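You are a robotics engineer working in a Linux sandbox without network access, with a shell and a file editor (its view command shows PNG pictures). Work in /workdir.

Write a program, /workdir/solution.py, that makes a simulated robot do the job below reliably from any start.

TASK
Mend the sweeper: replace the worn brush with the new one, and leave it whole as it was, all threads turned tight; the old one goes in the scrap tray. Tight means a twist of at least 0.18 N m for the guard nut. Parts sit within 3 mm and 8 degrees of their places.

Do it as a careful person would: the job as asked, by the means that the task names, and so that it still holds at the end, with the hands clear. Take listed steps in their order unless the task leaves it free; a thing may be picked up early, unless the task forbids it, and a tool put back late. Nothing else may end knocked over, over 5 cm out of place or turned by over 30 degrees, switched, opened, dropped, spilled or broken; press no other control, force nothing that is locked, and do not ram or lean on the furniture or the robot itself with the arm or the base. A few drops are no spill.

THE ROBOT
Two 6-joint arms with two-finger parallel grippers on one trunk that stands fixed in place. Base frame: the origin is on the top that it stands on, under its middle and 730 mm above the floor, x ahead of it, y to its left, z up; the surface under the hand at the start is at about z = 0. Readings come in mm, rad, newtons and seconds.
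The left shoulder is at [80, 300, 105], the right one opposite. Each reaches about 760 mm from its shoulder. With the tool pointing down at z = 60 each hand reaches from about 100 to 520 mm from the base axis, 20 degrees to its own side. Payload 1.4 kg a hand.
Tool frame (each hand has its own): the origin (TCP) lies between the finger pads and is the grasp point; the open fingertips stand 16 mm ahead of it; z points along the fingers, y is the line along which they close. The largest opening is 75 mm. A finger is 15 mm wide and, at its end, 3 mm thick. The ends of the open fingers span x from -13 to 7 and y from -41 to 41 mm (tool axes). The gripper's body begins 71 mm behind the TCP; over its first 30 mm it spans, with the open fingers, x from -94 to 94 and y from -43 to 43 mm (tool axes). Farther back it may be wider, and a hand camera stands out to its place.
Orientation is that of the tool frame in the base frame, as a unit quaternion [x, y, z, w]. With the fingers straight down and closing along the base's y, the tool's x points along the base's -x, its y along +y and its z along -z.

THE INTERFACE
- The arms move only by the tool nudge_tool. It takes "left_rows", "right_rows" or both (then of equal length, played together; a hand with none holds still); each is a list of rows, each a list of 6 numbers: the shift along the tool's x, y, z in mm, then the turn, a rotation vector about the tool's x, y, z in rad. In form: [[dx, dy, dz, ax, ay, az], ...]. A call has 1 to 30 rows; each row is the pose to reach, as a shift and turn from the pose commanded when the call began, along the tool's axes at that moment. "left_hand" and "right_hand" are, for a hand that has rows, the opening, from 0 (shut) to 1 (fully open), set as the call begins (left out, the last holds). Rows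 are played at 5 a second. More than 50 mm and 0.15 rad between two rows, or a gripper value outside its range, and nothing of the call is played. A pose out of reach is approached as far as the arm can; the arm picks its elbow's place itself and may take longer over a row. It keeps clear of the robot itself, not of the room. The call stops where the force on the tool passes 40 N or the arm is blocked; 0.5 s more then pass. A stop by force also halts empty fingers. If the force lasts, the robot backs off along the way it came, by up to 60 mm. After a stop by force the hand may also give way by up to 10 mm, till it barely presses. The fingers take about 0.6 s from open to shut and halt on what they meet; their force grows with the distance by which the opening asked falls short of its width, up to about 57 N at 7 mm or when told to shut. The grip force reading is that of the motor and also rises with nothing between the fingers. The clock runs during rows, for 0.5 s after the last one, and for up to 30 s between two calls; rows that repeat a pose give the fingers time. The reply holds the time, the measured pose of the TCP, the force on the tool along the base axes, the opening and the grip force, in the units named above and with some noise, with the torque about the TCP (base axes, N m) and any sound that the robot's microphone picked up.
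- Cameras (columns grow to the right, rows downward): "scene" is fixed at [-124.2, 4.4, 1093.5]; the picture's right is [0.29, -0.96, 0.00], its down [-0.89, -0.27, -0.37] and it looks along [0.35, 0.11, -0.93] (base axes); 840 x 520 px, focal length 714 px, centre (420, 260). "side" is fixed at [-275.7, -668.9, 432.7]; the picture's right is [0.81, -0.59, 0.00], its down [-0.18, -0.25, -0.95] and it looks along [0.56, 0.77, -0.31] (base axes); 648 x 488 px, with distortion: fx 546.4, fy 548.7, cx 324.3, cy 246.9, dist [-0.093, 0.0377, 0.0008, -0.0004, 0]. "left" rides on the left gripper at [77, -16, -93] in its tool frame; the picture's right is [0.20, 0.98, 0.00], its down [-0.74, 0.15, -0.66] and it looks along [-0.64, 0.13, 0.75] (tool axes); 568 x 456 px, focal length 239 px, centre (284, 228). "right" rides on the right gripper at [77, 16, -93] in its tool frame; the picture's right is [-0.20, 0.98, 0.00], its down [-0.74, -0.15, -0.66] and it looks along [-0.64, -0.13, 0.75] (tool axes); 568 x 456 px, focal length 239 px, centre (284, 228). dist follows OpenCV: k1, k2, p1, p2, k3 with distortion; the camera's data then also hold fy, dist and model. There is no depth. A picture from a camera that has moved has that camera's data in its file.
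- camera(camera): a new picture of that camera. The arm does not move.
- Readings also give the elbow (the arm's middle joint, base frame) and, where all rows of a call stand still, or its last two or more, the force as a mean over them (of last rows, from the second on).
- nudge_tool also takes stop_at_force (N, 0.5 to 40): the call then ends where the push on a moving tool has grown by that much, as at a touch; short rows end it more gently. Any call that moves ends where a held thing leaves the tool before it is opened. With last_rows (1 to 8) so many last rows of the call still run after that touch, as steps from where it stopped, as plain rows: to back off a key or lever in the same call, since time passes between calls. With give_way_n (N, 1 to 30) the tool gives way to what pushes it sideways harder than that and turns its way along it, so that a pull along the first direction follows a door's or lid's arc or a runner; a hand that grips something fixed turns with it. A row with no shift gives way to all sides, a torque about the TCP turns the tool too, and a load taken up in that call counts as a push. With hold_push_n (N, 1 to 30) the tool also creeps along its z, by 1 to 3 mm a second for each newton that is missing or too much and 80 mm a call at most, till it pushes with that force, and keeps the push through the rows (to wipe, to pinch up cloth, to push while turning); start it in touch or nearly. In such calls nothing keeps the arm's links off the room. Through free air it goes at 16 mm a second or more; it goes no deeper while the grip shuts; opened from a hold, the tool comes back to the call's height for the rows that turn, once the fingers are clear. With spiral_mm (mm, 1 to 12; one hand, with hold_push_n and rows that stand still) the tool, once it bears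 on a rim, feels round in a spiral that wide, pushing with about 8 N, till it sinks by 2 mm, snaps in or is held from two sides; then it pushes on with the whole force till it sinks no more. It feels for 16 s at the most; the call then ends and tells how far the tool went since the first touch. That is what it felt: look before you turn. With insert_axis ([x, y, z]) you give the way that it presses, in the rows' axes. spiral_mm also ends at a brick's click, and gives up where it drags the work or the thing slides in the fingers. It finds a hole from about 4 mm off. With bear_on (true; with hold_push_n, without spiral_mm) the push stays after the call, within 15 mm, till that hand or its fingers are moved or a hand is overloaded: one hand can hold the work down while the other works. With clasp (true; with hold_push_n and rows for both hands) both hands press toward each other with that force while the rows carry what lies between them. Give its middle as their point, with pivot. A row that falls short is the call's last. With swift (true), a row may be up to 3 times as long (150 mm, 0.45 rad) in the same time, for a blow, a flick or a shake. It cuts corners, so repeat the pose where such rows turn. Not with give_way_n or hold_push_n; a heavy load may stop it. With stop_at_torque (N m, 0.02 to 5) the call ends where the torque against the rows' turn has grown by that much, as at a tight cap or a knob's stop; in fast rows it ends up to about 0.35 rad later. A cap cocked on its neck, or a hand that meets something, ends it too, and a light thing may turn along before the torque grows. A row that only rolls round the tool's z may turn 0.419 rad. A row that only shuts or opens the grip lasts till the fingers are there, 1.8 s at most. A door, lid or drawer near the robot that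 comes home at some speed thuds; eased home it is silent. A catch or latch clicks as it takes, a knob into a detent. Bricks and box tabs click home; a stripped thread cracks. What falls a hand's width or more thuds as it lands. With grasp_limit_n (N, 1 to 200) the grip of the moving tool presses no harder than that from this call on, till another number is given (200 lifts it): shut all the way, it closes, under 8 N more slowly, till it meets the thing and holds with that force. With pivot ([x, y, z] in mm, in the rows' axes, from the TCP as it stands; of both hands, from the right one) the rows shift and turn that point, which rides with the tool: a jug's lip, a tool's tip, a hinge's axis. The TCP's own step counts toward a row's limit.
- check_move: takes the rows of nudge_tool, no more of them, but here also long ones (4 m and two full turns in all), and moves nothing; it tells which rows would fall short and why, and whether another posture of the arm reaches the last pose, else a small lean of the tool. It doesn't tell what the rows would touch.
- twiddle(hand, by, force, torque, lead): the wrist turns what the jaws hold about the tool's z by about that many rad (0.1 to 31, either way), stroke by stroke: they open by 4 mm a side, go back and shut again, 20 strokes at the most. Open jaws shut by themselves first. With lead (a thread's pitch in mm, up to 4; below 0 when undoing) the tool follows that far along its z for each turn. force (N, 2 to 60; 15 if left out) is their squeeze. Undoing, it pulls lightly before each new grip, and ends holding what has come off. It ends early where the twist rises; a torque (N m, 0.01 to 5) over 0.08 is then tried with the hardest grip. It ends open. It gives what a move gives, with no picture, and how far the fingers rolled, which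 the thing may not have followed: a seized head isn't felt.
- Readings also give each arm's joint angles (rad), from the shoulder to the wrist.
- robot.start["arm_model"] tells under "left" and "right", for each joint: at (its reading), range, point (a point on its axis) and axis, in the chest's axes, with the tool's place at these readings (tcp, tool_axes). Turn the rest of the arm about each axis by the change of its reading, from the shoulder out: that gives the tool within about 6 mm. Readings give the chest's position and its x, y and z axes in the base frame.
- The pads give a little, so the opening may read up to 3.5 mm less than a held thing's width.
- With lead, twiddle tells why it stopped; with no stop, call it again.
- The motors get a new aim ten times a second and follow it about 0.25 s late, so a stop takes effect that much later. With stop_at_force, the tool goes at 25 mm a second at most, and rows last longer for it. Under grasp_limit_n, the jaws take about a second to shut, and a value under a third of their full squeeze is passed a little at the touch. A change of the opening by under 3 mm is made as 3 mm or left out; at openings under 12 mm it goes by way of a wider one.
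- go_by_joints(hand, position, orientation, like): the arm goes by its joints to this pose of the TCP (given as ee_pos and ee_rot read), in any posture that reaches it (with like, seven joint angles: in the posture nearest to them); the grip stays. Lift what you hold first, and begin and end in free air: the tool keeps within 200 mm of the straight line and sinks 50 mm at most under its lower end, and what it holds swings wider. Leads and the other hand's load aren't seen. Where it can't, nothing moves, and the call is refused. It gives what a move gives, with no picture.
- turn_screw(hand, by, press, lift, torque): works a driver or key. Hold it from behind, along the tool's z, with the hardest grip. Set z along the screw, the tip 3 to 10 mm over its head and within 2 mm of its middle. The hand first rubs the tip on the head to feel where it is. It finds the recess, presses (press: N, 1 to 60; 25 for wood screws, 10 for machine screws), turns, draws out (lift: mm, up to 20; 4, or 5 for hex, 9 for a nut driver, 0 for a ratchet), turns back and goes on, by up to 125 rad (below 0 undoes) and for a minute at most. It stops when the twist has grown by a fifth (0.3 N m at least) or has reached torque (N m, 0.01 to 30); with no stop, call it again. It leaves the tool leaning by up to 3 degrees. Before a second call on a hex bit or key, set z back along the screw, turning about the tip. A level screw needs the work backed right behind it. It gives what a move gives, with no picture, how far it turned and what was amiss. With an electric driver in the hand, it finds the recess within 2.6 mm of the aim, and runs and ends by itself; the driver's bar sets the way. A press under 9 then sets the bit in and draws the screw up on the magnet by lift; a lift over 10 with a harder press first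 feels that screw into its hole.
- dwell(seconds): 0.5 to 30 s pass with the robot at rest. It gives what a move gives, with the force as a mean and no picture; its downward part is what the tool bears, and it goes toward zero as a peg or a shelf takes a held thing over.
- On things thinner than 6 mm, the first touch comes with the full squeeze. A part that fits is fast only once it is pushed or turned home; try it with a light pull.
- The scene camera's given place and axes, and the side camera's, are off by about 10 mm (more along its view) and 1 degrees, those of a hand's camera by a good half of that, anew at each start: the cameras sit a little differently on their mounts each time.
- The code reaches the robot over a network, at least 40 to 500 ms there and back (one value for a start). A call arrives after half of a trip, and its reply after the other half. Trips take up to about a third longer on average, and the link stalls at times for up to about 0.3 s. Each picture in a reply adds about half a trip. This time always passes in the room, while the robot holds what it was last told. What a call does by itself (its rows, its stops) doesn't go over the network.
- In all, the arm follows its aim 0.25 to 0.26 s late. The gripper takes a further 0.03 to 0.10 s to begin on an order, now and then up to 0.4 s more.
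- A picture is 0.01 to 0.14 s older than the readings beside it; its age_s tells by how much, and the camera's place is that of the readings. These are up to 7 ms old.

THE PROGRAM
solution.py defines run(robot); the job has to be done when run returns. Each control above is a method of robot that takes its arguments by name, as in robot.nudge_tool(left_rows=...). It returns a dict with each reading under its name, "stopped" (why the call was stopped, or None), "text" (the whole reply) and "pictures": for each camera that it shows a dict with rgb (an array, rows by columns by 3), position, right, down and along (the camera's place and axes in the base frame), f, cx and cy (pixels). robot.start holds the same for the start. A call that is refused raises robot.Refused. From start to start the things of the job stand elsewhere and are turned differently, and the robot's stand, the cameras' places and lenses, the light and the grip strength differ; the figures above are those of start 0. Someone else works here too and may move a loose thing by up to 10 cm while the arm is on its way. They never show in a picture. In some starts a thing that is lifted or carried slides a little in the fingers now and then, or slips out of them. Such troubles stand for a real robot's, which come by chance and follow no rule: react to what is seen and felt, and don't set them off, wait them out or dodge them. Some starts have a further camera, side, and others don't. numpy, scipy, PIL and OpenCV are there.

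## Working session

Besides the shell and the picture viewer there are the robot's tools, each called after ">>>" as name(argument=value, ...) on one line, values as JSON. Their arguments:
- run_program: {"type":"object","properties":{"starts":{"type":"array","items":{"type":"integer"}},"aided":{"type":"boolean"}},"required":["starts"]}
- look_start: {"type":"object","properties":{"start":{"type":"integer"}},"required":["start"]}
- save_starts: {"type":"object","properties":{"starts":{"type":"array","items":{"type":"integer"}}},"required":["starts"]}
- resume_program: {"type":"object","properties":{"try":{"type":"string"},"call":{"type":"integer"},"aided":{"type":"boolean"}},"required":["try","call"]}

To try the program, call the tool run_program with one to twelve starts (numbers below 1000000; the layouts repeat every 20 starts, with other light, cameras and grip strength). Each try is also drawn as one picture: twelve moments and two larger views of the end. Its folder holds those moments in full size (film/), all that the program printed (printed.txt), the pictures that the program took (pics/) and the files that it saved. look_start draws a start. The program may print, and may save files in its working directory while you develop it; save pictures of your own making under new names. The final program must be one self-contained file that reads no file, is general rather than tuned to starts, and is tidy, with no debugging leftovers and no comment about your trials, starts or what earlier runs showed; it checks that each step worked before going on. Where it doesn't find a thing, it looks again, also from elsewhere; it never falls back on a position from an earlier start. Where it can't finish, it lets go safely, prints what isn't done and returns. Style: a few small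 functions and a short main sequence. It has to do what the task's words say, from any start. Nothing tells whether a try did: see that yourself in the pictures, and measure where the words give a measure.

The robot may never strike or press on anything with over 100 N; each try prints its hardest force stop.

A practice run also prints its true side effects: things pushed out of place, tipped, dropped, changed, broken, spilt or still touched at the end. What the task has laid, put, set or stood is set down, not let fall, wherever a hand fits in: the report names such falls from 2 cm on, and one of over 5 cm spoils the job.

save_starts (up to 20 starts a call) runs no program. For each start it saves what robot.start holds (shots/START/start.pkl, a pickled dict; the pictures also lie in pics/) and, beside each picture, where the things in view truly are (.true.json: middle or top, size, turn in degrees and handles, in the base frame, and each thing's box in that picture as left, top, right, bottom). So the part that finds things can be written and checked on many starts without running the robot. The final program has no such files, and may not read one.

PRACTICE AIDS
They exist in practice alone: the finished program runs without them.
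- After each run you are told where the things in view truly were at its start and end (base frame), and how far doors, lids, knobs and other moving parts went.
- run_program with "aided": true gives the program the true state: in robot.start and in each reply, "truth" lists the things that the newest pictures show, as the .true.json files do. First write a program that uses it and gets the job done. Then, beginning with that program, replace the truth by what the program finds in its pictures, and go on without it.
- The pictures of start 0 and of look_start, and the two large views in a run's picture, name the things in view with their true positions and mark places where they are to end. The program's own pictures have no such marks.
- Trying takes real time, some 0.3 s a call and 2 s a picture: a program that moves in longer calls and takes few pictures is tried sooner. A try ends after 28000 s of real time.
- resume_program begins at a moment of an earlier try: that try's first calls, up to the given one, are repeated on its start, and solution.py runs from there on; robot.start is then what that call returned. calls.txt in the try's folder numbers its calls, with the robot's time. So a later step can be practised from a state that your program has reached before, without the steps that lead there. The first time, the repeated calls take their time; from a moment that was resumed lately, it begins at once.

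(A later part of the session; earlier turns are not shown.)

>>> run_program(starts=[202,40,41,43,44,46,48,58], aided=true)

```text
start 202: the program ran to its end; ended at 1128 s after 540 calls; force stops 0; side effects: none; picture: runs/022_start202/film.png
truly, at the start (base frame, mm): brush middle [276.0, -305.0, 25.0], turned -109.0 degrees; brush guard middle [300.0, 40.0, 77.0], turned -90.0 degrees; guard nut middle [300.0, 137.0, 87.0], turned -90.0 degrees; guard nut middle [300.0, -57.0, 87.0], turned -90.0 degrees; worn brush middle [300.0, 40.0, 67.0], turned -90.0 degrees; scrap tray top [210.0, 360.0, 4.0], turned -90.0 degrees; brush holder middle [275.0, -305.0, 13.0], turned -19.0 degrees; service leaflet middle [527.0, 414.0, 133.0], turned -88.0 degrees; left drive wheel middle [268.0, 182.0, 67.0], turned to -0.0 degrees (shut 0.0, open 360.0); scrap tray middle [210.0, 360.0, 15.0], turned -90.0 degrees; right drive wheel middle [268.0, -102.0, 67.0], turned to -0.0 degrees (shut 0.0, open 360.0); upturned sweeper middle [300.0, 40.0, 49.0], turned -90.0 degrees; desk lamp middle [520.0, -749.0, 258.0], turned -30.0 degrees
truly, at the end (base frame, mm): brush middle [276.0, -305.0, 25.0], turned -109.0 degrees; brush guard middle [235.0, 38.0, 77.0], turned -90.0 degrees; guard nut middle [173.0, 98.0, 78.0], turned -111.0 degrees; guard nut middle [175.0, -20.0, 78.0], turned -52.0 degrees; worn brush middle [209.0, 359.0, 21.0], turned 90.0 degrees; scrap tray top [210.0, 360.0, 4.0], turned -90.0 degrees; scrap tray middle [210.0, 360.0, 15.0], turned -90.0 degrees; brush holder middle [275.0, -305.0, 13.0], turned -19.0 degrees; left drive wheel middle [270.0, 182.0, 67.0], turned to -0.0 degrees (shut 0.0, open 360.0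); right drive wheel middle [270.0, -102.0, 67.0], turned to -0.0 degrees (shut 0.0, open 360.0); service leaflet middle [527.0, 414.0, 133.0], turned -88.0 degrees; upturned sweeper middle [302.0, 40.0, 49.0], turned -90.0 degrees; cube bin middle [210.0, -770.0, 93.0], turned -90.0 degrees
truly, parts that move: left drive wheel turns from 0 (shut) to 360 (open) degrees: -0 at the start, -0 to -0 on the way, -0 at the end; right drive wheel turns from 0 (shut) to 360 (open) degrees: -0 at the start, -0 to -0 on the way, -0 at the end
Trouble: the guard slipped out
Trouble: the guard slipped out (forced at [245.  23. 118.])
Trouble: the guard slipped out (forced at [310.  27. 123.])
Trouble: the guard slipped out (forced at [245.  24. 119.])
Trouble: the guard slipped out (forced at [310.  28. 123.])
Trouble: the guard slipped out
Trouble: the guard slipped out (forced at [246.  22. 119.])
Trouble: the guard slipped out (forced at [316.  32. 121.])
Trouble: the guard wasn't free for the fingers
Trouble: the guard wasn't free for the fingers
Trouble: the guard wasn't free for the fingers
Trouble: the guard wasn't between the fingers
Trouble: the guard slipped out (forced at [245.  36. 120.])
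Trouble: the guard slipped out
The sweeper is mended.

start 40: the program ran to its end; ended at 884 s after 450 calls; force stops 0; side effects: none; picture: runs/022_start40/film.png
truly, at the start (base frame, mm): brush middle [294.0, -236.0, 25.0], turned -102.0 degrees; brush guard middle [300.0, 90.0, 77.0], turned -90.0 degrees; guard nut middle [300.0, 187.0, 87.0], turned -90.0 degrees; guard nut middle [300.0, -7.0, 87.0], turned -90.0 degrees; worn brush middle [300.0, 90.0, 67.0], turned -90.0 degrees; scrap tray top [210.0, 410.0, 4.0], turned -90.0 degrees; left drive wheel middle [268.0, 232.0, 67.0], turned to -0.0 degrees (shut 0.0, open 360.0); brush holder middle [293.0, -236.0, 13.0], turned -12.0 degrees; service leaflet middle [502.0, 459.0, 133.0], turned -86.0 degrees; upturned sweeper middle [300.0, 90.0, 49.0], turned -90.0 degrees; scrap tray middle [210.0, 410.0, 15.0], turned -90.0 degrees; right drive wheel middle [268.0, -52.0, 67.0], turned to -0.0 degrees (shut 0.0, open 360.0); desk lamp middle [520.0, -699.0, 258.0], turned -30.0 degrees
truly, at the end (base frame, mm): brush middle [294.0, -236.0, 25.0], turned -102.0 degrees; brush guard middle [235.0, 90.0, 77.0], turned -89.0 degrees; guard nut middle [174.0, 149.0, 78.0], turned -128.0 degrees; guard nut middle [174.0, 32.0, 78.0], turned -64.0 degrees; worn brush middle [212.0, 413.0, 21.0], turned 90.0 degrees; scrap tray top [210.0, 410.0, 4.0], turned -90.0 degrees; scrap tray middle [210.0, 410.0, 15.0], turned -90.0 degrees; left drive wheel middle [268.0, 232.0, 67.0], turned to -0.0 degrees (shut 0.0, open 360.0); brush holder middle [293.0, -236.0, 13.0], turned -12.0 degrees; service leaflet middle [502.0, 459.0, 133.0], turned -86.0 degrees; upturned sweeper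 middle [300.0, 90.0, 49.0], turned -90.0 degrees; right drive wheel middle [268.0, -52.0, 67.0], turned to -0.0 degrees (shut 0.0, open 360.0); cube bin middle [210.0, -720.0, 93.0], turned -90.0 degrees; desk lamp middle [520.0, -699.0, 258.0], turned -30.0 degrees
truly, parts that move: left drive wheel turns from 0 (shut) to 360 (open) degrees: -0 at the start, -0 to -0 on the way, -0 at the end; right drive wheel turns from 0 (shut) to 360 (open) degrees: -0 at the start, -0 to -0 on the way, -0 at the end
Trouble: the guard slipped out (forced at [236.  81. 117.])
Trouble: the guard slipped out (forced at [300.  82. 124.])
Trouble: the guard slipped out (forced at [300.  78. 121.])
Trouble: the guard slipped out (forced at [300.  81. 122.])
Trouble: the guard slipped out (forced at [236.  80. 115.])
Trouble: the guard slipped out (forced at [300.  93. 125.])
Trouble: the guard slipped out (forced at [237.  90. 126.])
The sweeper is mended.

start 41: the program ran to its end; ended at 860 s after 449 calls; force stops 0; side effects: none; picture: runs/022_start41/film.png
truly, at the start (base frame, mm): brush middle [382.0, -344.0, 25.0], turned -96.0 degrees; brush guard middle [400.0, -60.0, 77.0], turned -90.0 degrees; guard nut middle [400.0, 37.0, 87.0], turned -90.0 degrees; guard nut middle [400.0, -157.0, 87.0], turned -90.0 degrees; worn brush middle [400.0, -60.0, 67.0], turned -90.0 degrees; scrap tray top [310.0, 260.0, 4.0], turned -90.0 degrees; right drive wheel middle [368.0, -202.0, 67.0], turned to -0.0 degrees (shut 0.0, open 360.0); brush holder middle [382.0, -344.0, 13.0], turned -6.0 degrees; scrap tray middle [310.0, 260.0, 15.0], turned -90.0 degrees; service leaflet middle [590.0, 309.0, 133.0], turned -91.0 degrees; left drive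 wheel middle [368.0, 82.0, 67.0], turned to -0.0 degrees (shut 0.0, open 360.0); upturned sweeper middle [400.0, -60.0, 49.0], turned -90.0 degrees
truly, at the end (base frame, mm): brush middle [382.0, -344.0, 25.0], turned -96.0 degrees; brush guard middle [336.0, -57.0, 77.0], turned -90.0 degrees; guard nut middle [276.0, -2.0, 78.0], turned -62.0 degrees; guard nut middle [274.0, -119.0, 78.0], turned -71.0 degrees; worn brush middle [311.0, 261.0, 21.0], turned -90.0 degrees; scrap tray top [310.0, 260.0, 4.0], turned -90.0 degrees; scrap tray middle [310.0, 260.0, 15.0], turned -90.0 degrees; brush holder middle [382.0, -344.0, 13.0], turned -6.0 degrees; right drive wheel middle [368.0, -202.0, 67.0], turned to 0.0 degrees (shut 0.0, open 360.0); left drive wheel middle [368.0, 82.0, 67.0], turned to 0.0 degrees (shut 0.0, open 360.0); service leaflet middle [590.0, 309.0, 133.0], turned -91.0 degrees; upturned sweeper middle [400.0, -60.0, 49.0], turned -90.0 degrees
truly, parts that move: right drive wheel turns from 0 (shut) to 360 (open) degrees: -0 at the start, -0 to -0 on the way, 0 at the end; left drive wheel turns from 0 (shut) to 360 (open) degrees: -0 at the start, -0 to -0 on the way, 0 at the end
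Trouble: the guard slipped out (forced at [409. -53. 123.])
Trouble: the guard slipped out (forced at [410. -52. 121.])
Trouble: the guard slipped out (forced at [346. -53. 118.])
Trouble: the guard slipped out (forced at [409. -53. 124.])
Trouble: the guard slipped out (forced at [345. -53. 118.])
Trouble: the guard slipped out (forced at [407. -52. 125.])
Trouble: the guard slipped out (forced at [411. -50. 122.])
The sweeper is mended.

start 43: the program ran to its end; ended at 1009 s after 459 calls; force stops 0; side effects: none; picture: runs/022_start43/film.png
truly, at the start (base frame, mm): brush middle [309.0, -282.0, 25.0], turned -72.0 degrees; brush guard middle [400.0, 40.0, 77.0], turned -90.0 degrees; guard nut middle [400.0, 137.0, 87.0], turned -90.0 degrees; guard nut middle [400.0, -57.0, 87.0], turned -90.0 degrees; worn brush middle [400.0, 40.0, 67.0], turned -90.0 degrees; scrap tray top [310.0, 360.0, 4.0], turned -90.0 degrees; left drive wheel middle [368.0, 182.0, 67.0], turned to -0.0 degrees (shut 0.0, open 360.0); brush holder middle [308.0, -282.0, 13.0], turned 18.0 degrees; scrap tray middle [310.0, 360.0, 15.0], turned -90.0 degrees; right drive wheel middle [368.0, -102.0, 67.0], turned to -0.0 degrees (shut 0.0, open 360.0); service leaflet middle [616.0, 410.0, 133.0], turned -89.0 degrees; upturned sweeper middle [400.0, 40.0, 49.0], turned -90.0 degrees
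truly, at the end (base frame, mm): brush middle [309.0, -282.0, 25.0], turned -72.0 degrees; brush guard middle [333.0, 39.0, 77.0], turned -90.0 degrees; guard nut middle [274.0, 98.0, 78.0], turned -110.0 degrees; guard nut middle [273.0, -18.0, 78.0], turned -25.0 degrees; worn brush middle [311.0, 361.0, 21.0], turned -90.0 degrees; scrap tray top [310.0, 360.0, 4.0], turned -90.0 degrees; scrap tray middle [310.0, 360.0, 15.0], turned -90.0 degrees; brush holder middle [308.0, -282.0, 13.0], turned 18.0 degrees; left drive wheel middle [368.0, 182.0, 67.0], turned to -0.0 degrees (shut 0.0, open 360.0); right drive wheel middle [368.0, -102.0, 67.0], turned to -0.0 degrees (shut 0.0, open 360.0); upturned sweeper middle [400.0, 40.0, 49.0], turned -90.0 degrees; service leaflet middle [616.0, 410.0, 133.0], turned -89.0 degrees; cube bin middle [310.0, -770.0, 93.0], turned -90.0 degrees
truly, parts that move: left drive wheel turns from 0 (shut) to 360 (open) degrees: -0 at the start, -0 to -0 on the way, -0 at the end; right drive wheel turns from 0 (shut) to 360 (open) degrees: -0 at the start, -0 to -0 on the way, -0 at the end
Trouble: the guard slipped out (forced at [333.  61. 119.])
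Trouble: the guard slipped out (forced at [395.  65. 120.])
Trouble: the guard slipped out (forced at [330.  60. 117.])
Trouble: the guard slipped out (forced at [394.  63. 121.])
Trouble: the guard slipped out (forced at [330.  58. 117.])
Trouble: the guard slipped out (forced at [395.  63. 123.])
Trouble: the guard slipped out (forced at [330.  60. 118.])
The sweeper is mended.

start 44: the program ran to its end; ended at 956 s after 444 calls; force stops 0; side effects: none; picture: runs/022_start44/film.png
truly, at the start (base frame, mm): brush middle [257.0, -288.0, 25.0], turned -80.0 degrees; brush guard middle [400.0, -10.0, 77.0], turned -90.0 degrees; guard nut middle [400.0, 87.0, 87.0], turned -90.0 degrees; guard nut middle [400.0, -107.0, 87.0], turned -90.0 degrees; worn brush middle [400.0, -10.0, 67.0], turned -90.0 degrees; scrap tray top [310.0, 310.0, 4.0], turned -90.0 degrees; scrap tray middle [310.0, 310.0, 15.0], turned -90.0 degrees; right drive wheel middle [368.0, -152.0, 67.0], turned to -0.0 degrees (shut 0.0, open 360.0); left drive wheel middle [368.0, 132.0, 67.0], turned to -0.0 degrees (shut 0.0, open 360.0); brush holder middle [256.0, -288.0, 13.0], turned 10.0 degrees; service leaflet middle [624.0, 357.0, 133.0], turned -91.0 degrees; upturned sweeper middle [400.0, -10.0, 49.0], turned -90.0 degrees
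truly, at the end (base frame, mm): brush middle [257.0, -288.0, 25.0], turned -80.0 degrees; brush guard middle [334.0, -12.0, 77.0], turned -90.0 degrees; guard nut middle [274.0, 49.0, 78.0], turned -100.0 degrees; guard nut middle [273.0, -68.0, 78.0], turned -64.0 degrees; worn brush middle [308.0, 311.0, 21.0], turned -90.0 degrees; scrap tray top [310.0, 310.0, 4.0], turned -90.0 degrees; brush holder middle [256.0, -288.0, 13.0], turned 10.0 degrees; scrap tray middle [310.0, 310.0, 15.0], turned -90.0 degrees; right drive wheel middle [368.0, -152.0, 67.0], turned to 0.0 degrees (shut 0.0, open 360.0); left drive wheel middle [368.0, 132.0, 67.0], turned to 0.0 degrees (shut 0.0, open 360.0); service leaflet middle [624.0, 357.0, 133.0], turned -91.0 degrees; upturned sweeper middle [400.0, -10.0, 49.0], turned -90.0 degrees
truly, parts that move: right drive wheel turns from 0 (shut) to 360 (open) degrees: -0 at the start, -0 to -0 on the way, 0 at the end; left drive wheel turns from 0 (shut) to 360 (open) degrees: -0 at the start, -0 to -0 on the way, 0 at the end
Trouble: the guard slipped out (forced at [338. -25. 116.])
Trouble: the guard slipped out (forced at [402. -22. 122.])
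Trouble: the guard slipped out (forced at [336. -12. 115.])
Trouble: the guard slipped out (forced at [400.  -7. 124.])
Trouble: the guard slipped out (forced at [402.  -7. 122.])
Trouble: the guard slipped out (forced at [400.  -9. 122.])
Trouble: the guard slipped out (forced at [337. -10. 116.])
The sweeper is mended.

start 46: the program ran to its end; ended at 870 s after 466 calls; force stops 0; side effects: none; picture: runs/022_start46/film.png
truly, at the start (base frame, mm): brush middle [358.0, -401.0, 25.0], turned -120.0 degrees; brush guard middle [400.0, -110.0, 77.0], turned -90.0 degrees; guard nut middle [400.0, -13.0, 87.0], turned -90.0 degrees; guard nut middle [400.0, -207.0, 87.0], turned -90.0 degrees; worn brush middle [400.0, -110.0, 67.0], turned -90.0 degrees; scrap tray top [310.0, 210.0, 4.0], turned -90.0 degrees; right drive wheel middle [368.0, -252.0, 67.0], turned to -0.0 degrees (shut 0.0, open 360.0); scrap tray middle [310.0, 210.0, 15.0], turned -90.0 degrees; brush holder middle [358.0, -401.0, 13.0], turned -30.0 degrees; service leaflet middle [592.0, 256.0, 133.0], turned -89.0 degrees; upturned sweeper middle [400.0, -110.0, 49.0], turned -90.0 degrees; left drive wheel middle [368.0, 32.0, 67.0], turned to -0.0 degrees (shut 0.0, open 360.0)
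truly, at the end (base frame, mm): brush middle [358.0, -401.0, 25.0], turned -120.0 degrees; brush guard middle [335.0, -109.0, 77.0], turned -90.0 degrees; guard nut middle [273.0, -51.0, 78.0], turned -60.0 degrees; guard nut middle [273.0, -168.0, 78.0], turned -77.0 degrees; worn brush middle [315.0, 208.0, 21.0], turned -90.0 degrees; scrap tray top [310.0, 210.0, 4.0], turned -90.0 degrees; scrap tray middle [310.0, 210.0, 15.0], turned -90.0 degrees; brush holder middle [358.0, -401.0, 13.0], turned -30.0 degrees; right drive wheel middle [368.0, -252.0, 67.0], turned to -0.0 degrees (shut 0.0, open 360.0); upturned sweeper middle [400.0, -110.0, 49.0], turned -90.0 degrees; left drive wheel middle [368.0, 32.0, 67.0], turned to -0.0 degrees (shut 0.0, open 360.0); service leaflet middle [592.0, 256.0, 133.0], turned -89.0 degrees
truly, parts that move: right drive wheel turns from 0 (shut) to 360 (open) degrees: -0 at the start, -0 to -0 on the way, -0 at the end; left drive wheel turns from 0 (shut) to 360 (open) degrees: -0 at the start, -0 to -0 on the way, -0 at the end
Trouble: the guard slipped out (forced at [ 347. -103.  118.])
Trouble: the guard slipped out (forced at [409. -98. 120.])
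Trouble: the guard slipped out (forced at [ 346. -102.  119.])
Trouble: the guard slipped out (forced at [416. -92. 114.])
Trouble: the guard slipped out (forced at [ 344. -100.  118.])
Trouble: the guard slipped out (forced at [409. -96. 123.])
Trouble: the guard slipped out (forced at [ 344. -100.  104.])
The sweeper is mended.

start 48: the program ran to its end; ended at 847 s after 453 calls; force stops 0; side effects: none; picture: runs/022_start48/film.png
truly, at the start (base frame, mm): brush middle [231.0, -351.0, 25.0], turned -89.0 degrees; brush guard middle [350.0, -10.0, 77.0], turned -90.0 degrees; guard nut middle [350.0, 87.0, 87.0], turned -90.0 degrees; guard nut middle [350.0, -107.0, 87.0], turned -90.0 degrees; worn brush middle [350.0, -10.0, 67.0], turned -90.0 degrees; scrap tray top [260.0, 310.0, 4.0], turned -90.0 degrees; service leaflet middle [521.0, 356.0, 133.0], turned -87.0 degrees; right drive wheel middle [318.0, -152.0, 67.0], turned to -0.0 degrees (shut 0.0, open 360.0); scrap tray middle [260.0, 310.0, 15.0], turned -90.0 degrees; left drive wheel middle [318.0, 132.0, 67.0], turned to -0.0 degrees (shut 0.0, open 360.0); brush holder middle [230.0, -351.0, 13.0], turned 1.0 degrees; upturned sweeper middle [350.0, -10.0, 49.0], turned -90.0 degrees
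truly, at the end (base frame, mm): brush middle [231.0, -351.0, 25.0], turned -89.0 degrees; brush guard middle [284.0, -12.0, 77.0], turned -90.0 degrees; guard nut middle [224.0, 51.0, 78.0], turned -109.0 degrees; guard nut middle [224.0, -68.0, 78.0], turned -88.0 degrees; worn brush middle [259.0, 311.0, 21.0], turned -90.0 degrees; scrap tray top [260.0, 310.0, 4.0], turned -90.0 degrees; brush holder middle [230.0, -351.0, 13.0], turned 1.0 degrees; scrap tray middle [260.0, 310.0, 15.0], turned -90.0 degrees; right drive wheel middle [318.0, -152.0, 67.0], turned to 0.0 degrees (shut 0.0, open 360.0); left drive wheel middle [319.0, 132.0, 67.0], turned to 0.0 degrees (shut 0.0, open 360.0); service leaflet middle [521.0, 356.0, 133.0], turned -87.0 degrees; upturned sweeper middle [351.0, -10.0, 49.0], turned -90.0 degrees
truly, parts that move: right drive wheel turns from 0 (shut) to 360 (open) degrees: -0 at the start, -0 to -0 on the way, 0 at the end; left drive wheel turns from 0 (shut) to 360 (open) degrees: -0 at the start, -0 to -0 on the way, 0 at the end
Trouble: the guard slipped out (forced at [286. -17. 117.])
Trouble: the guard slipped out (forced at [352. -18. 119.])
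Trouble: the guard slipped out (forced at [288. -16. 117.])
Trouble: the guard slipped out (forced at [284. -15. 121.])
Trouble: the guard slipped out (forced at [287. -18. 118.])
Trouble: the guard slipped out (forced at [351.  -4. 122.])
Trouble: the guard slipped out (forced at [286.  -4. 117.])
The sweeper is mended.

start 58: the program ran to its end; ended at 882 s after 445 calls; force stops 0; side effects: none; picture: runs/022_start58/film.png
truly, at the start (base frame, mm): brush middle [337.0, -315.0, 25.0], turned -123.0 degrees; brush guard middle [350.0, 40.0, 77.0], turned -90.0 degrees; guard nut middle [350.0, 137.0, 87.0], turned -90.0 degrees; guard nut middle [350.0, -57.0, 87.0], turned -90.0 degrees; worn brush middle [350.0, 40.0, 67.0], turned -90.0 degrees; scrap tray top [260.0, 360.0, 4.0], turned -90.0 degrees; brush holder middle [336.0, -315.0, 13.0], turned -33.0 degrees; left drive wheel middle [318.0, 182.0, 67.0], turned to -0.0 degrees (shut 0.0, open 360.0); scrap tray middle [260.0, 360.0, 15.0], turned -90.0 degrees; service leaflet middle [571.0, 407.0, 133.0], turned -93.0 degrees; right drive wheel middle [318.0, -102.0, 67.0], turned to -0.0 degrees (shut 0.0, open 360.0); upturned sweeper middle [350.0, 40.0, 49.0], turned -90.0 degrees
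truly, at the end (base frame, mm): brush middle [337.0, -315.0, 25.0], turned -123.0 degrees; brush guard middle [284.0, 38.0, 77.0], turned -90.0 degrees; guard nut middle [223.0, 99.0, 78.0], turned -122.0 degrees; guard nut middle [224.0, -19.0, 78.0], turned -65.0 degrees; worn brush middle [262.0, 359.0, 21.0], turned -90.0 degrees; scrap tray middle [260.0, 360.0, 15.0], turned -90.0 degrees; brush holder middle [336.0, -315.0, 13.0], turned -33.0 degrees; left drive wheel middle [318.0, 182.0, 67.0], turned to -0.0 degrees (shut 0.0, open 360.0); right drive wheel middle [318.0, -102.0, 67.0], turned to -0.0 degrees (shut 0.0, open 360.0); service leaflet middle [571.0, 407.0, 133.0], turned -93.0 degrees; upturned sweeper middle [350.0, 40.0, 49.0], turned -90.0 degrees; cube bin middle [260.0, -770.0, 93.0], turned -90.0 degrees
truly, parts that move: left drive wheel turns from 0 (shut) to 360 (open) degrees: -0 at the start, -0 to -0 on the way, -0 at the end; right drive wheel turns from 0 (shut) to 360 (open) degrees: -0 at the start, -0 to -0 on the way, -0 at the end
Trouble: the guard slipped out (forced at [291.  30. 117.])
Trouble: the guard slipped out (forced at [357.  32. 121.])
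Trouble: the guard slipped out (forced at [292.  27. 118.])
Trouble: the guard slipped out (forced at [355.  31. 121.])
Trouble: the guard slipped out (forced at [292.  28. 116.])
Trouble: the guard slipped out (forced at [355.  41. 124.])
Trouble: the guard slipped out (forced at [289.  40. 118.])
The sweeper is mended.
```

```bash
cd /workdir; ls runs | tail -20; wc -l src/*.py; grep -n "wasn't\|Trouble\|DROP\|drop" runs/022_start202/dbg.txt | head -60
```

```text
021_start200
021_start201
021_start202
021_start203
021_start204
021_start205
021_start206
021_start207
021_start208
021_start209
021_start210
021_start212
022_start202
022_start40
022_start41
022_start43
022_start44
022_start46
022_start48
022_start58
   67 src/10_geom.py
  214 src/20_fit.py
   81 src/30_shapes.py
  198 src/40_arm.py
  248 src/50_bench.py
  348 src/60_moves.py
  132 src/70_nuts.py
  101 src/80_job.py
 1389 total
957:TROUBLE 419 the guard wasn't free for the fingers
984:TROUBLE 430 the guard wasn't free for the fingers
1012:TROUBLE 441 the guard wasn't free for the fingers
1042:TROUBLE 453 the guard wasn't between the fingers
```

```bash
cd /workdir; cat src/60_moves.py
```

```text
# ---------------------------------------------------------------- moving about and searching

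CLEAR = 108.0
LEANS = np.radians([15, 20, 10, 25])
SPIRAL = [pose(turn=0.8 * i * Z)[:3, 0] * min(i / 5, (29 - i) / 2, 4.5) for i in range(30)]


def lowest(arm, tool):
    """The height of the fingertips or of the load, whichever is lower, with the hand at that pose."""
    return min(tool[2, 3] - 16, *(place(tool @ arm.held, box(arm.load.half))[:, 2] if arm.load else [np.inf]))


def raised(arm, T, level):
    """The hand over that pose with nothing below the level, tipped outwards if it is out of reach otherwise."""
    for tip in np.radians(np.arange(0, 30, 3)):
        goal = nudged(T, np.r_[0, 0, 0, tip * unit(np.cross(T[:3, 3] - arm.pivots[0], Z))])
        goal = above(goal, level - lowest(arm, goal))
        if arm.room(goal) > 0.02:
            return goal
    return above(T, level - lowest(arm, T))


def travel(bench, arm, goal, opening=None):
    """Up, across and down, no higher than the way needs."""
    here = arm.true_pose()
    level = max(lowest(arm, here), lowest(arm, goal))
    if apart(goal, here) > 30 or norm(step_between(here, goal)[3:]) > 0.5:
        level = CLEAR if not arm.load else CLEAR - 6 if bench.over_deck(here) and bench.over_deck(goal) else CLEAR + 6
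    level = min(level, CLEAR + 6)
    if lowest(arm, here) < level - 4:
        arm.go(raised(arm, here, level), pace=15)
    if lowest(arm, goal) < level - 4:
        arm.go(raised(arm, goal, level), opening)
        arm.go(goal, pace=8)
    else:
        arm.go(goal, opening)


def home_pose(arm):
    return hand_pose(arm.pivots[0] * [1, 1, 0] + [150, 70 * arm.side, 170], 0, np.radians(8))


def go_home(bench, arm):
    if apart(arm.true_pose(), home_pose(arm)) > 30 or arm.true_pose()[2, 3] < 140:
        travel(bench, arm, home_pose(arm))


def make_way_for(bench, arm):
    for other in bench.arms:
        if other is not arm:
            go_home(bench, other)
    bench.busy = arm


def lookout(arm, point, close=False):
    """A pose of the hand from which its camera looks at that point."""
    foot = arm.pivots[0] * [1, 1, 0]
    way = point * [1, 1, 0] - foot
    reach, height = (np.clip(norm(way), 140, 440), 145) if close else (np.clip(norm(way) - 100, 140, 340), 170)
    return hand_pose(foot + unit(way) * reach + height * Z, np.arctan2(way[1], way[0]), np.radians(14))


def lookouts(arm):
    """Poses from which the camera sees, bit by bit, all that the arm can reach."""
    ways = [(240, 0), (350, 0), (420, -0.7), (420, -1.3), (240, -1.3), (240, -0.7), (240, 0.7), (400, 0.6)]
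    return [lookout(arm, arm.pivots[0] + reach * pose(turn=turn * arm.side * Z)[:3, 0]) for reach, turn in ways]


def find_sweeper(bench):
    """Finds it in the overview or from a lookout, then takes its place from close by."""
    arm = bench.busy
    for each in bench.arms:
        go_home(bench, each)
    spotted = bench.spot_sweeper(View(bench.robot.camera(camera="scene")["pictures"]["scene"]))
    for goal in lookouts(arm)[1:]:
        arm.go(lookout(arm, bench.sweeper[:3, 3]) if spotted else goal)
        from_near, spotted = spotted, bench.spot_sweeper(arm.situate(View(arm.shot())))
        if from_near and spotted:
            bench.sure = True
            return bench.look(arm)
    raise Trouble("the sweeper wasn't found")


def find(bench, part, first=None):
    """Unless the part's place is known, searches for it: where it was last, then all over the table."""
    if part.sure:
        return
    for arm in sorted(bench.arms, key=lambda arm: arm is not (first or bench.busy)):
        make_way_for(bench, arm)
        near = [] if part.pose is None else [lookout(arm, part.pose[:3, 3], close) for close in (False, True)]
        for goal in [goal for goal in near if arm.room(goal) > 0] + lookouts(arm):
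            travel(bench, arm, goal, 75)
            if bench.locate(bench.look(arm), part):
                return
    raise Trouble(f"the {part.name} wasn't found")


# ---------------------------------------------------------------- picking up and putting down

def obstructed(bench, part, hand):
    """Whether the open hand would meet the sweeper, another part, or something that it has met before."""
    points = place(hand, np.vstack([finger_points(FINGER, part.opening, side) for side in (1, -1)]))
    body = place(hand, corners(20, 0, -71, 72, 40))
    radius, body_radius = (norm((p - bench.sweeper[:3, 3])[:, :2], axis=1) for p in (points, body))
    things = [(other.pose, other.half) for other in bench.parts if other.sure and other is not part]
    things += [(bench.on_sweeper(point), half) for point, half in FIXTURES]
    things += [(pose(part.pose[:3, 3] + offset), (6, 6, 9)) for offset in part.snags]
    return (any((body_radius < DECK_RADIUS + 25) & (body[:, 2] < 100))
            or any((radius > 100) & (radius < DECK_RADIUS + 7) & (points[:, 2] < DECK - 4))
            or any((abs(place(inv(T), points)) < np.add(half, [3, 3, 0])).all(1).any() for T, half in things))


def ease(bench, arm, part, hand):
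    """How well a pose of the hand at a part, and the way down to it, suit the arm: up to 1, under 0 if out of reach."""
    joints, room = arm.solve(hand)
    if room > 0:
        room = min(room, arm.room(above(hand, 50)), 0.17)
    if room < 0.03:
        return room - 0.03
    own_side = min(2.2 + arm.side * hand[1, 3] / 80, 1)
    comfort = (room - 0.03) / 0.14 * own_side * (1 - 0.03 * abs(joints[5]) - 0.7 * abs(hand[2, 1]))
    return 0.1 * comfort if obstructed(bench, part, hand) else comfort


def best_turn(bench, arm, part, T, grip):
    """The ease of the best way to hold the part at that pose, and the part's pose turned that way."""
    options = [(ease(bench, arm, part, way @ grip) * (0.88 if part.rolls and way[:3, 1] @ T[:3, 1] < 0 else 1), way)
               for way in part.ways(T)]
    return max(options, key=lambda option: option[0])


def best_grip(bench, part, source, target):
    """The merit, arm and grip that serve best at both poses of the part, or else at the first."""
    options, flips = [], [pose()] if part.is_round else [pose(), FLIP]
    for arm, (rank, lean), along, flip in product(bench.arms, enumerate(LEANS), part.alongs, flips):
        grip = flip @ part.grip(lean, along)
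        merit = best_turn(bench, arm, part, source, grip)[0]
        if merit > 0:
            merit = min(merit, 0.4 * merit + max(best_turn(bench, arm, part, target, grip)[0], 0) * 0.6)
        liking = 1 - 0.035 * rank - min((along / 62) ** 2, 0.68) + 0.06 * (arm is bench.busy)
        options.append((merit * liking, arm, grip))
    dbg('grip', part.name, [(round(o[0], 2), o[1].name[0], pv(o[2])) for o in sorted(options, key=lambda o: -o[0])[:1]])  #D
    return max(options, key=lambda option: option[0])


def reach_over(bench, arm, part, grip, gap):
    """Steers the open hand, by its pictures, to that height over the part.  A leaning nut shows badly from near."""
    for _ in range(3):
        expected = best_turn(bench, arm, part, part.pose, grip)[1]
        try:
            travel(bench, arm, above(expected @ grip, gap), part.opening)
        except Trouble as trouble:
            part.decoys.append(expected)
            raise part.lost(f"wasn't reached: {trouble}")
        if gap < 40:
            arm.settle(above(expected @ grip, gap))
        view = bench.look(arm)
        if gap < 40 and part.askew():
            return
        if not bench.locate(view, part) or apart(part.pose, expected) > 40:
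            part.decoys.append(expected)
            raise Trouble(f"the {part.name} wasn't where it had been")
        if apart(part.pose, expected) < gap / 5:
            return


def close_on(bench, arm, part, grip, gap):
    """Lowers the open hand round the part and shuts it."""
    part.leans = part.askew()
    part.pose = best_turn(bench, arm, part, part.pose, grip)[1]
    hand = part.pose @ grip
    arm.go(above(hand, gap), wiggle=0.5)
    arm.go(hand, pace=3, shake=0.4, wiggle=0.4)
    if (arm.true_pose() - hand)[2, 3] > 5:
        tips = [finger_points(FINGER[1:3].mean(0), part.opening, side) for side in (1, -1)]
        part.snags += list(place(hand, tips) - part.pose[:3, 3])
        raise part.lost("wasn't free for the fingers")
    arm.grip(part.width - 7)
    dbg('pick', part.name, arm.width, arm.squeeze, pv(inv(hand) @ arm.true_pose()))  #D
    if abs(arm.width - part.width) > 2.5:
        raise part.lost("wasn't between the fingers")


def pick(bench, part, target):
    """Takes the part, if possible in a grip that suits the target, and lifts it a little; gives the arm."""
    find(bench, part)
    merit, arm, grip = best_grip(bench, part, part.pose, target)
    if merit < 0:
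        part.decoys.append(part.pose)
        raise part.lost("is out of reach")
    make_way_for(bench, arm)
    gap = part.half[2] - part.tip + 7
    reach_over(bench, arm, part, grip, 50)
    if best_turn(bench, arm, part, part.pose, grip)[0] < 0.7 * merit:
        raise Trouble(f"the {part.name} needs another grip")
    reach_over(bench, arm, part, grip, gap)
    close_on(bench, arm, part, grip, gap)
    view, height_slack = bench.look(arm), 0.3 if bench.over_deck(part.pose) else 3
    fit = Fit(view, part.outline, part.pose, [3, 3, height_slack, 0.006, 1e-4, 0.02], (8, 6, 4, 2.5, 2))
    arm.load, arm.held = part, inv(view.tool) @ (fit.pose if fit.share > 0.55 else part.pose)
    dbg('held', fit.count, round(fit.share, 2), pv(grip @ arm.held))  #D
    part.decoys, part.snags, part.fast = [], [], False
    part.origin = part.pose if part.origin is None else part.origin
    if arm.go(above(view.tool, gap + 8), pace=4, stop_at_force=14):
        part.fast = True
        raise arm.unload().lost("didn't come free")
    return arm


def carry(bench, arm, target, height):
    """Takes the load to that height over the target; gives the target turned as the arm will hold it."""
    target = best_turn(bench, arm, arm.load, target, inv(arm.held))[1]
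    travel(bench, arm, above(target @ inv(arm.held), height))
    return target


def lower(arm):
    """Lowers the load till it bears on something."""
    for _ in range(6):
        here = arm.true_pose()
        touched = arm.go(above(here, -min(40, lowest(arm, here) + 25)), pace=2, stop_at_force=4)
        dbg('  lower', touched, (here - arm.true_pose())[:3, 3].round(1))  #D
        if touched and (here - arm.true_pose())[2, 3] < 3:
            return
    raise Trouble(f"nothing bore the {arm.load.name}")


def let_go(arm):
    part = arm.unload()
    arm.grip(part.opening)
    arm.go(above(arm.true_pose(), 2 * part.half[2] + 12), pace=6)


def set_down(bench, arm, target, gap):
    target = carry(bench, arm, target, gap)
    bench.look(arm)
    arm.go(above(target @ inv(arm.held), gap), wiggle=0.6)
    lower(arm)
    dbg('set', arm.load.name, pv(inv(target) @ arm.true_pose() @ arm.held))  #D
    if (arm.true_pose() @ arm.held - target)[2, 3] > gap / 2 + 2:
        raise Trouble(f"something was in the way of the {arm.load.name}")
    let_go(arm)


def hover(bench, arm, target, height):
    """Brings the load to rest squarely over its place."""
    for _ in range(4):
        arm.settle(above(target @ inv(arm.held), height))
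        bench.look(arm)
        dbg('hover', arm.load.name, pv(inv(target) @ arm.load.pose))  #D
        miss = arm.load.hull() - place(above(target, height), box(arm.load.half))
        if norm(miss[:, :2], axis=1).max() < 1.2 and abs(miss[:, 2]).max() < 3:
            return


def seat(bench, arm, target, catch):
    """Feels the load into its place, over which it can catch at the height `catch`; tells whether it went in."""
    part, target = arm.load, carry(bench, arm, target, catch + 12)
    bench.look(arm)
    for depth, aside in [(5, 0 * X), (6.5, 0 * X), (6.5, 2 * X), (6.5, -2 * X), (6.5, 2 * Y), (6.5, -2 * Y)]:
        hover(bench, arm, pose(aside) @ target, catch + 5)
        goal = pose(aside) @ target @ inv(arm.held)
        arm.go(above(goal, catch - 1), pace=1.5, shake=0.4, wiggle=0.5)
        arm.follow([pose(shift) @ above(goal, catch - min(depth, 2 + i)) for i, shift in enumerate(SPIRAL)])
        arm.go(above(goal, catch - depth), wiggle=0.4)
        bench.look(arm)
        dbg('seat down', depth, aside, part.name, pv(inv(target) @ part.pose), arm.force)  #D
        if place(inv(target) @ part.pose, [part.half[1] * Y, -part.half[1] * Y])[:, 2].max() < catch - 1.7:
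            arm.go(above(goal, -5), pace=2.5, shake=0.4, wiggle=0.5)
            bench.look(arm)
            dbg('seat home', part.name, pv(inv(target) @ part.pose), arm.force)  #D
            if (part.pose - target)[2, 3] < 2:
                arm.go(above(goal, -1))
                let_go(arm)
                return True
    return False


def confirm(bench, view, part, target, leeway):
    """Checks in a picture that a part that was let go lies at the target."""
    part.pose = upright(part.pose)
    part.pose[2, 3] = target[2, 3]
    found = bench.locate(view, part)
    if not found or apart(part.pose, target) > leeway or abs(part.pose - target)[2, 3] > 1.5 + leeway / 4:
        raise part.lost("didn't stay where it was put")


def lay_down(bench, arm, target):
    part = arm.load
    set_down(bench, arm, target, 20 if part.leans else 10)
    confirm(bench, bench.look(arm), part, target, 12)


def free_places(bench, part):
    """Poses on the table that keep clear of the sweeper, the tray and the new brush's holder."""
    holder = bench.new.pose if bench.new.origin is None else bench.new.origin
    things = [(T, half) for T, half in ((bench.tray.pose, bench.tray.half), (holder, bench.new.half)) if T is not None]
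    for arm, reach, bearing in product(bench.arms, (170, 260, 350), np.radians([-15, 0, 20, 45, 70])):
        T = pose(arm.pivots[0] * [1, 1, 0] + part.half[2] * Z, -arm.side * bearing * Z) @ pose(reach * X)
        points = place(T, grid(0, part.half[1] + 10, 10))
        gaps = [norm(np.maximum(abs(place(inv(at), points)) - half, 0)[..., :2], axis=-1).min() for at, half in things]
        from_sweeper = norm((points - bench.sweeper[:3, 3])[..., :2], axis=-1).min() - DECK_RADIUS
        if min(gaps, default=np.inf) > 60 and from_sweeper > 55:
            yield T


def lay_aside(bench, arm, target):
    """Lays the load down where it can be taken again in a grip that suits the target."""
    part = arm.load

    def ease_at(T):
        return best_turn(bench, arm, part, T, inv(arm.held))[0]

    def worth(T):
        return 2 * best_grip(bench, part, T, target)[0] + ease_at(T) - apart(T, part.pose) / 1800

    if part.berth and ease_at(bench.on_sweeper(part.berth)) > 0.2:
        return lay_down(bench, arm, bench.on_sweeper(part.berth))
    stops = [T for T in free_places(bench, part) if ease_at(T) > 0.5]
    if not stops:
        raise Trouble(f"there is no room to lay the {part.name} down")
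    lay_down(bench, arm, max(stops, key=worth))


def fetch(bench, part, target):
    """Gives an arm that holds the part and can take it to the target, if need be by a second grip."""
    arm = bench.holder(part) or pick(bench, part, target)
    if best_turn(bench, arm, part, target, inv(arm.held))[0] > 0 and not part.leans:
        return arm
    lay_aside(bench, arm, target)
    return pick(bench, part, target)


def park(bench, part):
    target = bench.on_sweeper(part.berth)
    lay_down(bench, fetch(bench, part, target), target)


def put_in(bench, part, catch, height=0.0):
    """Puts a part into its place in the sweeper, or to that height over it."""
    target = above(bench.on_sweeper(part.home), height)
    arm = fetch(bench, part, target)
    if not seat(bench, arm, target, catch):
        lay_aside(bench, arm, target)
        raise Trouble(f"the {part.name} didn't go into its place")
    confirm(bench, bench.look(arm), part, target, 3)
```

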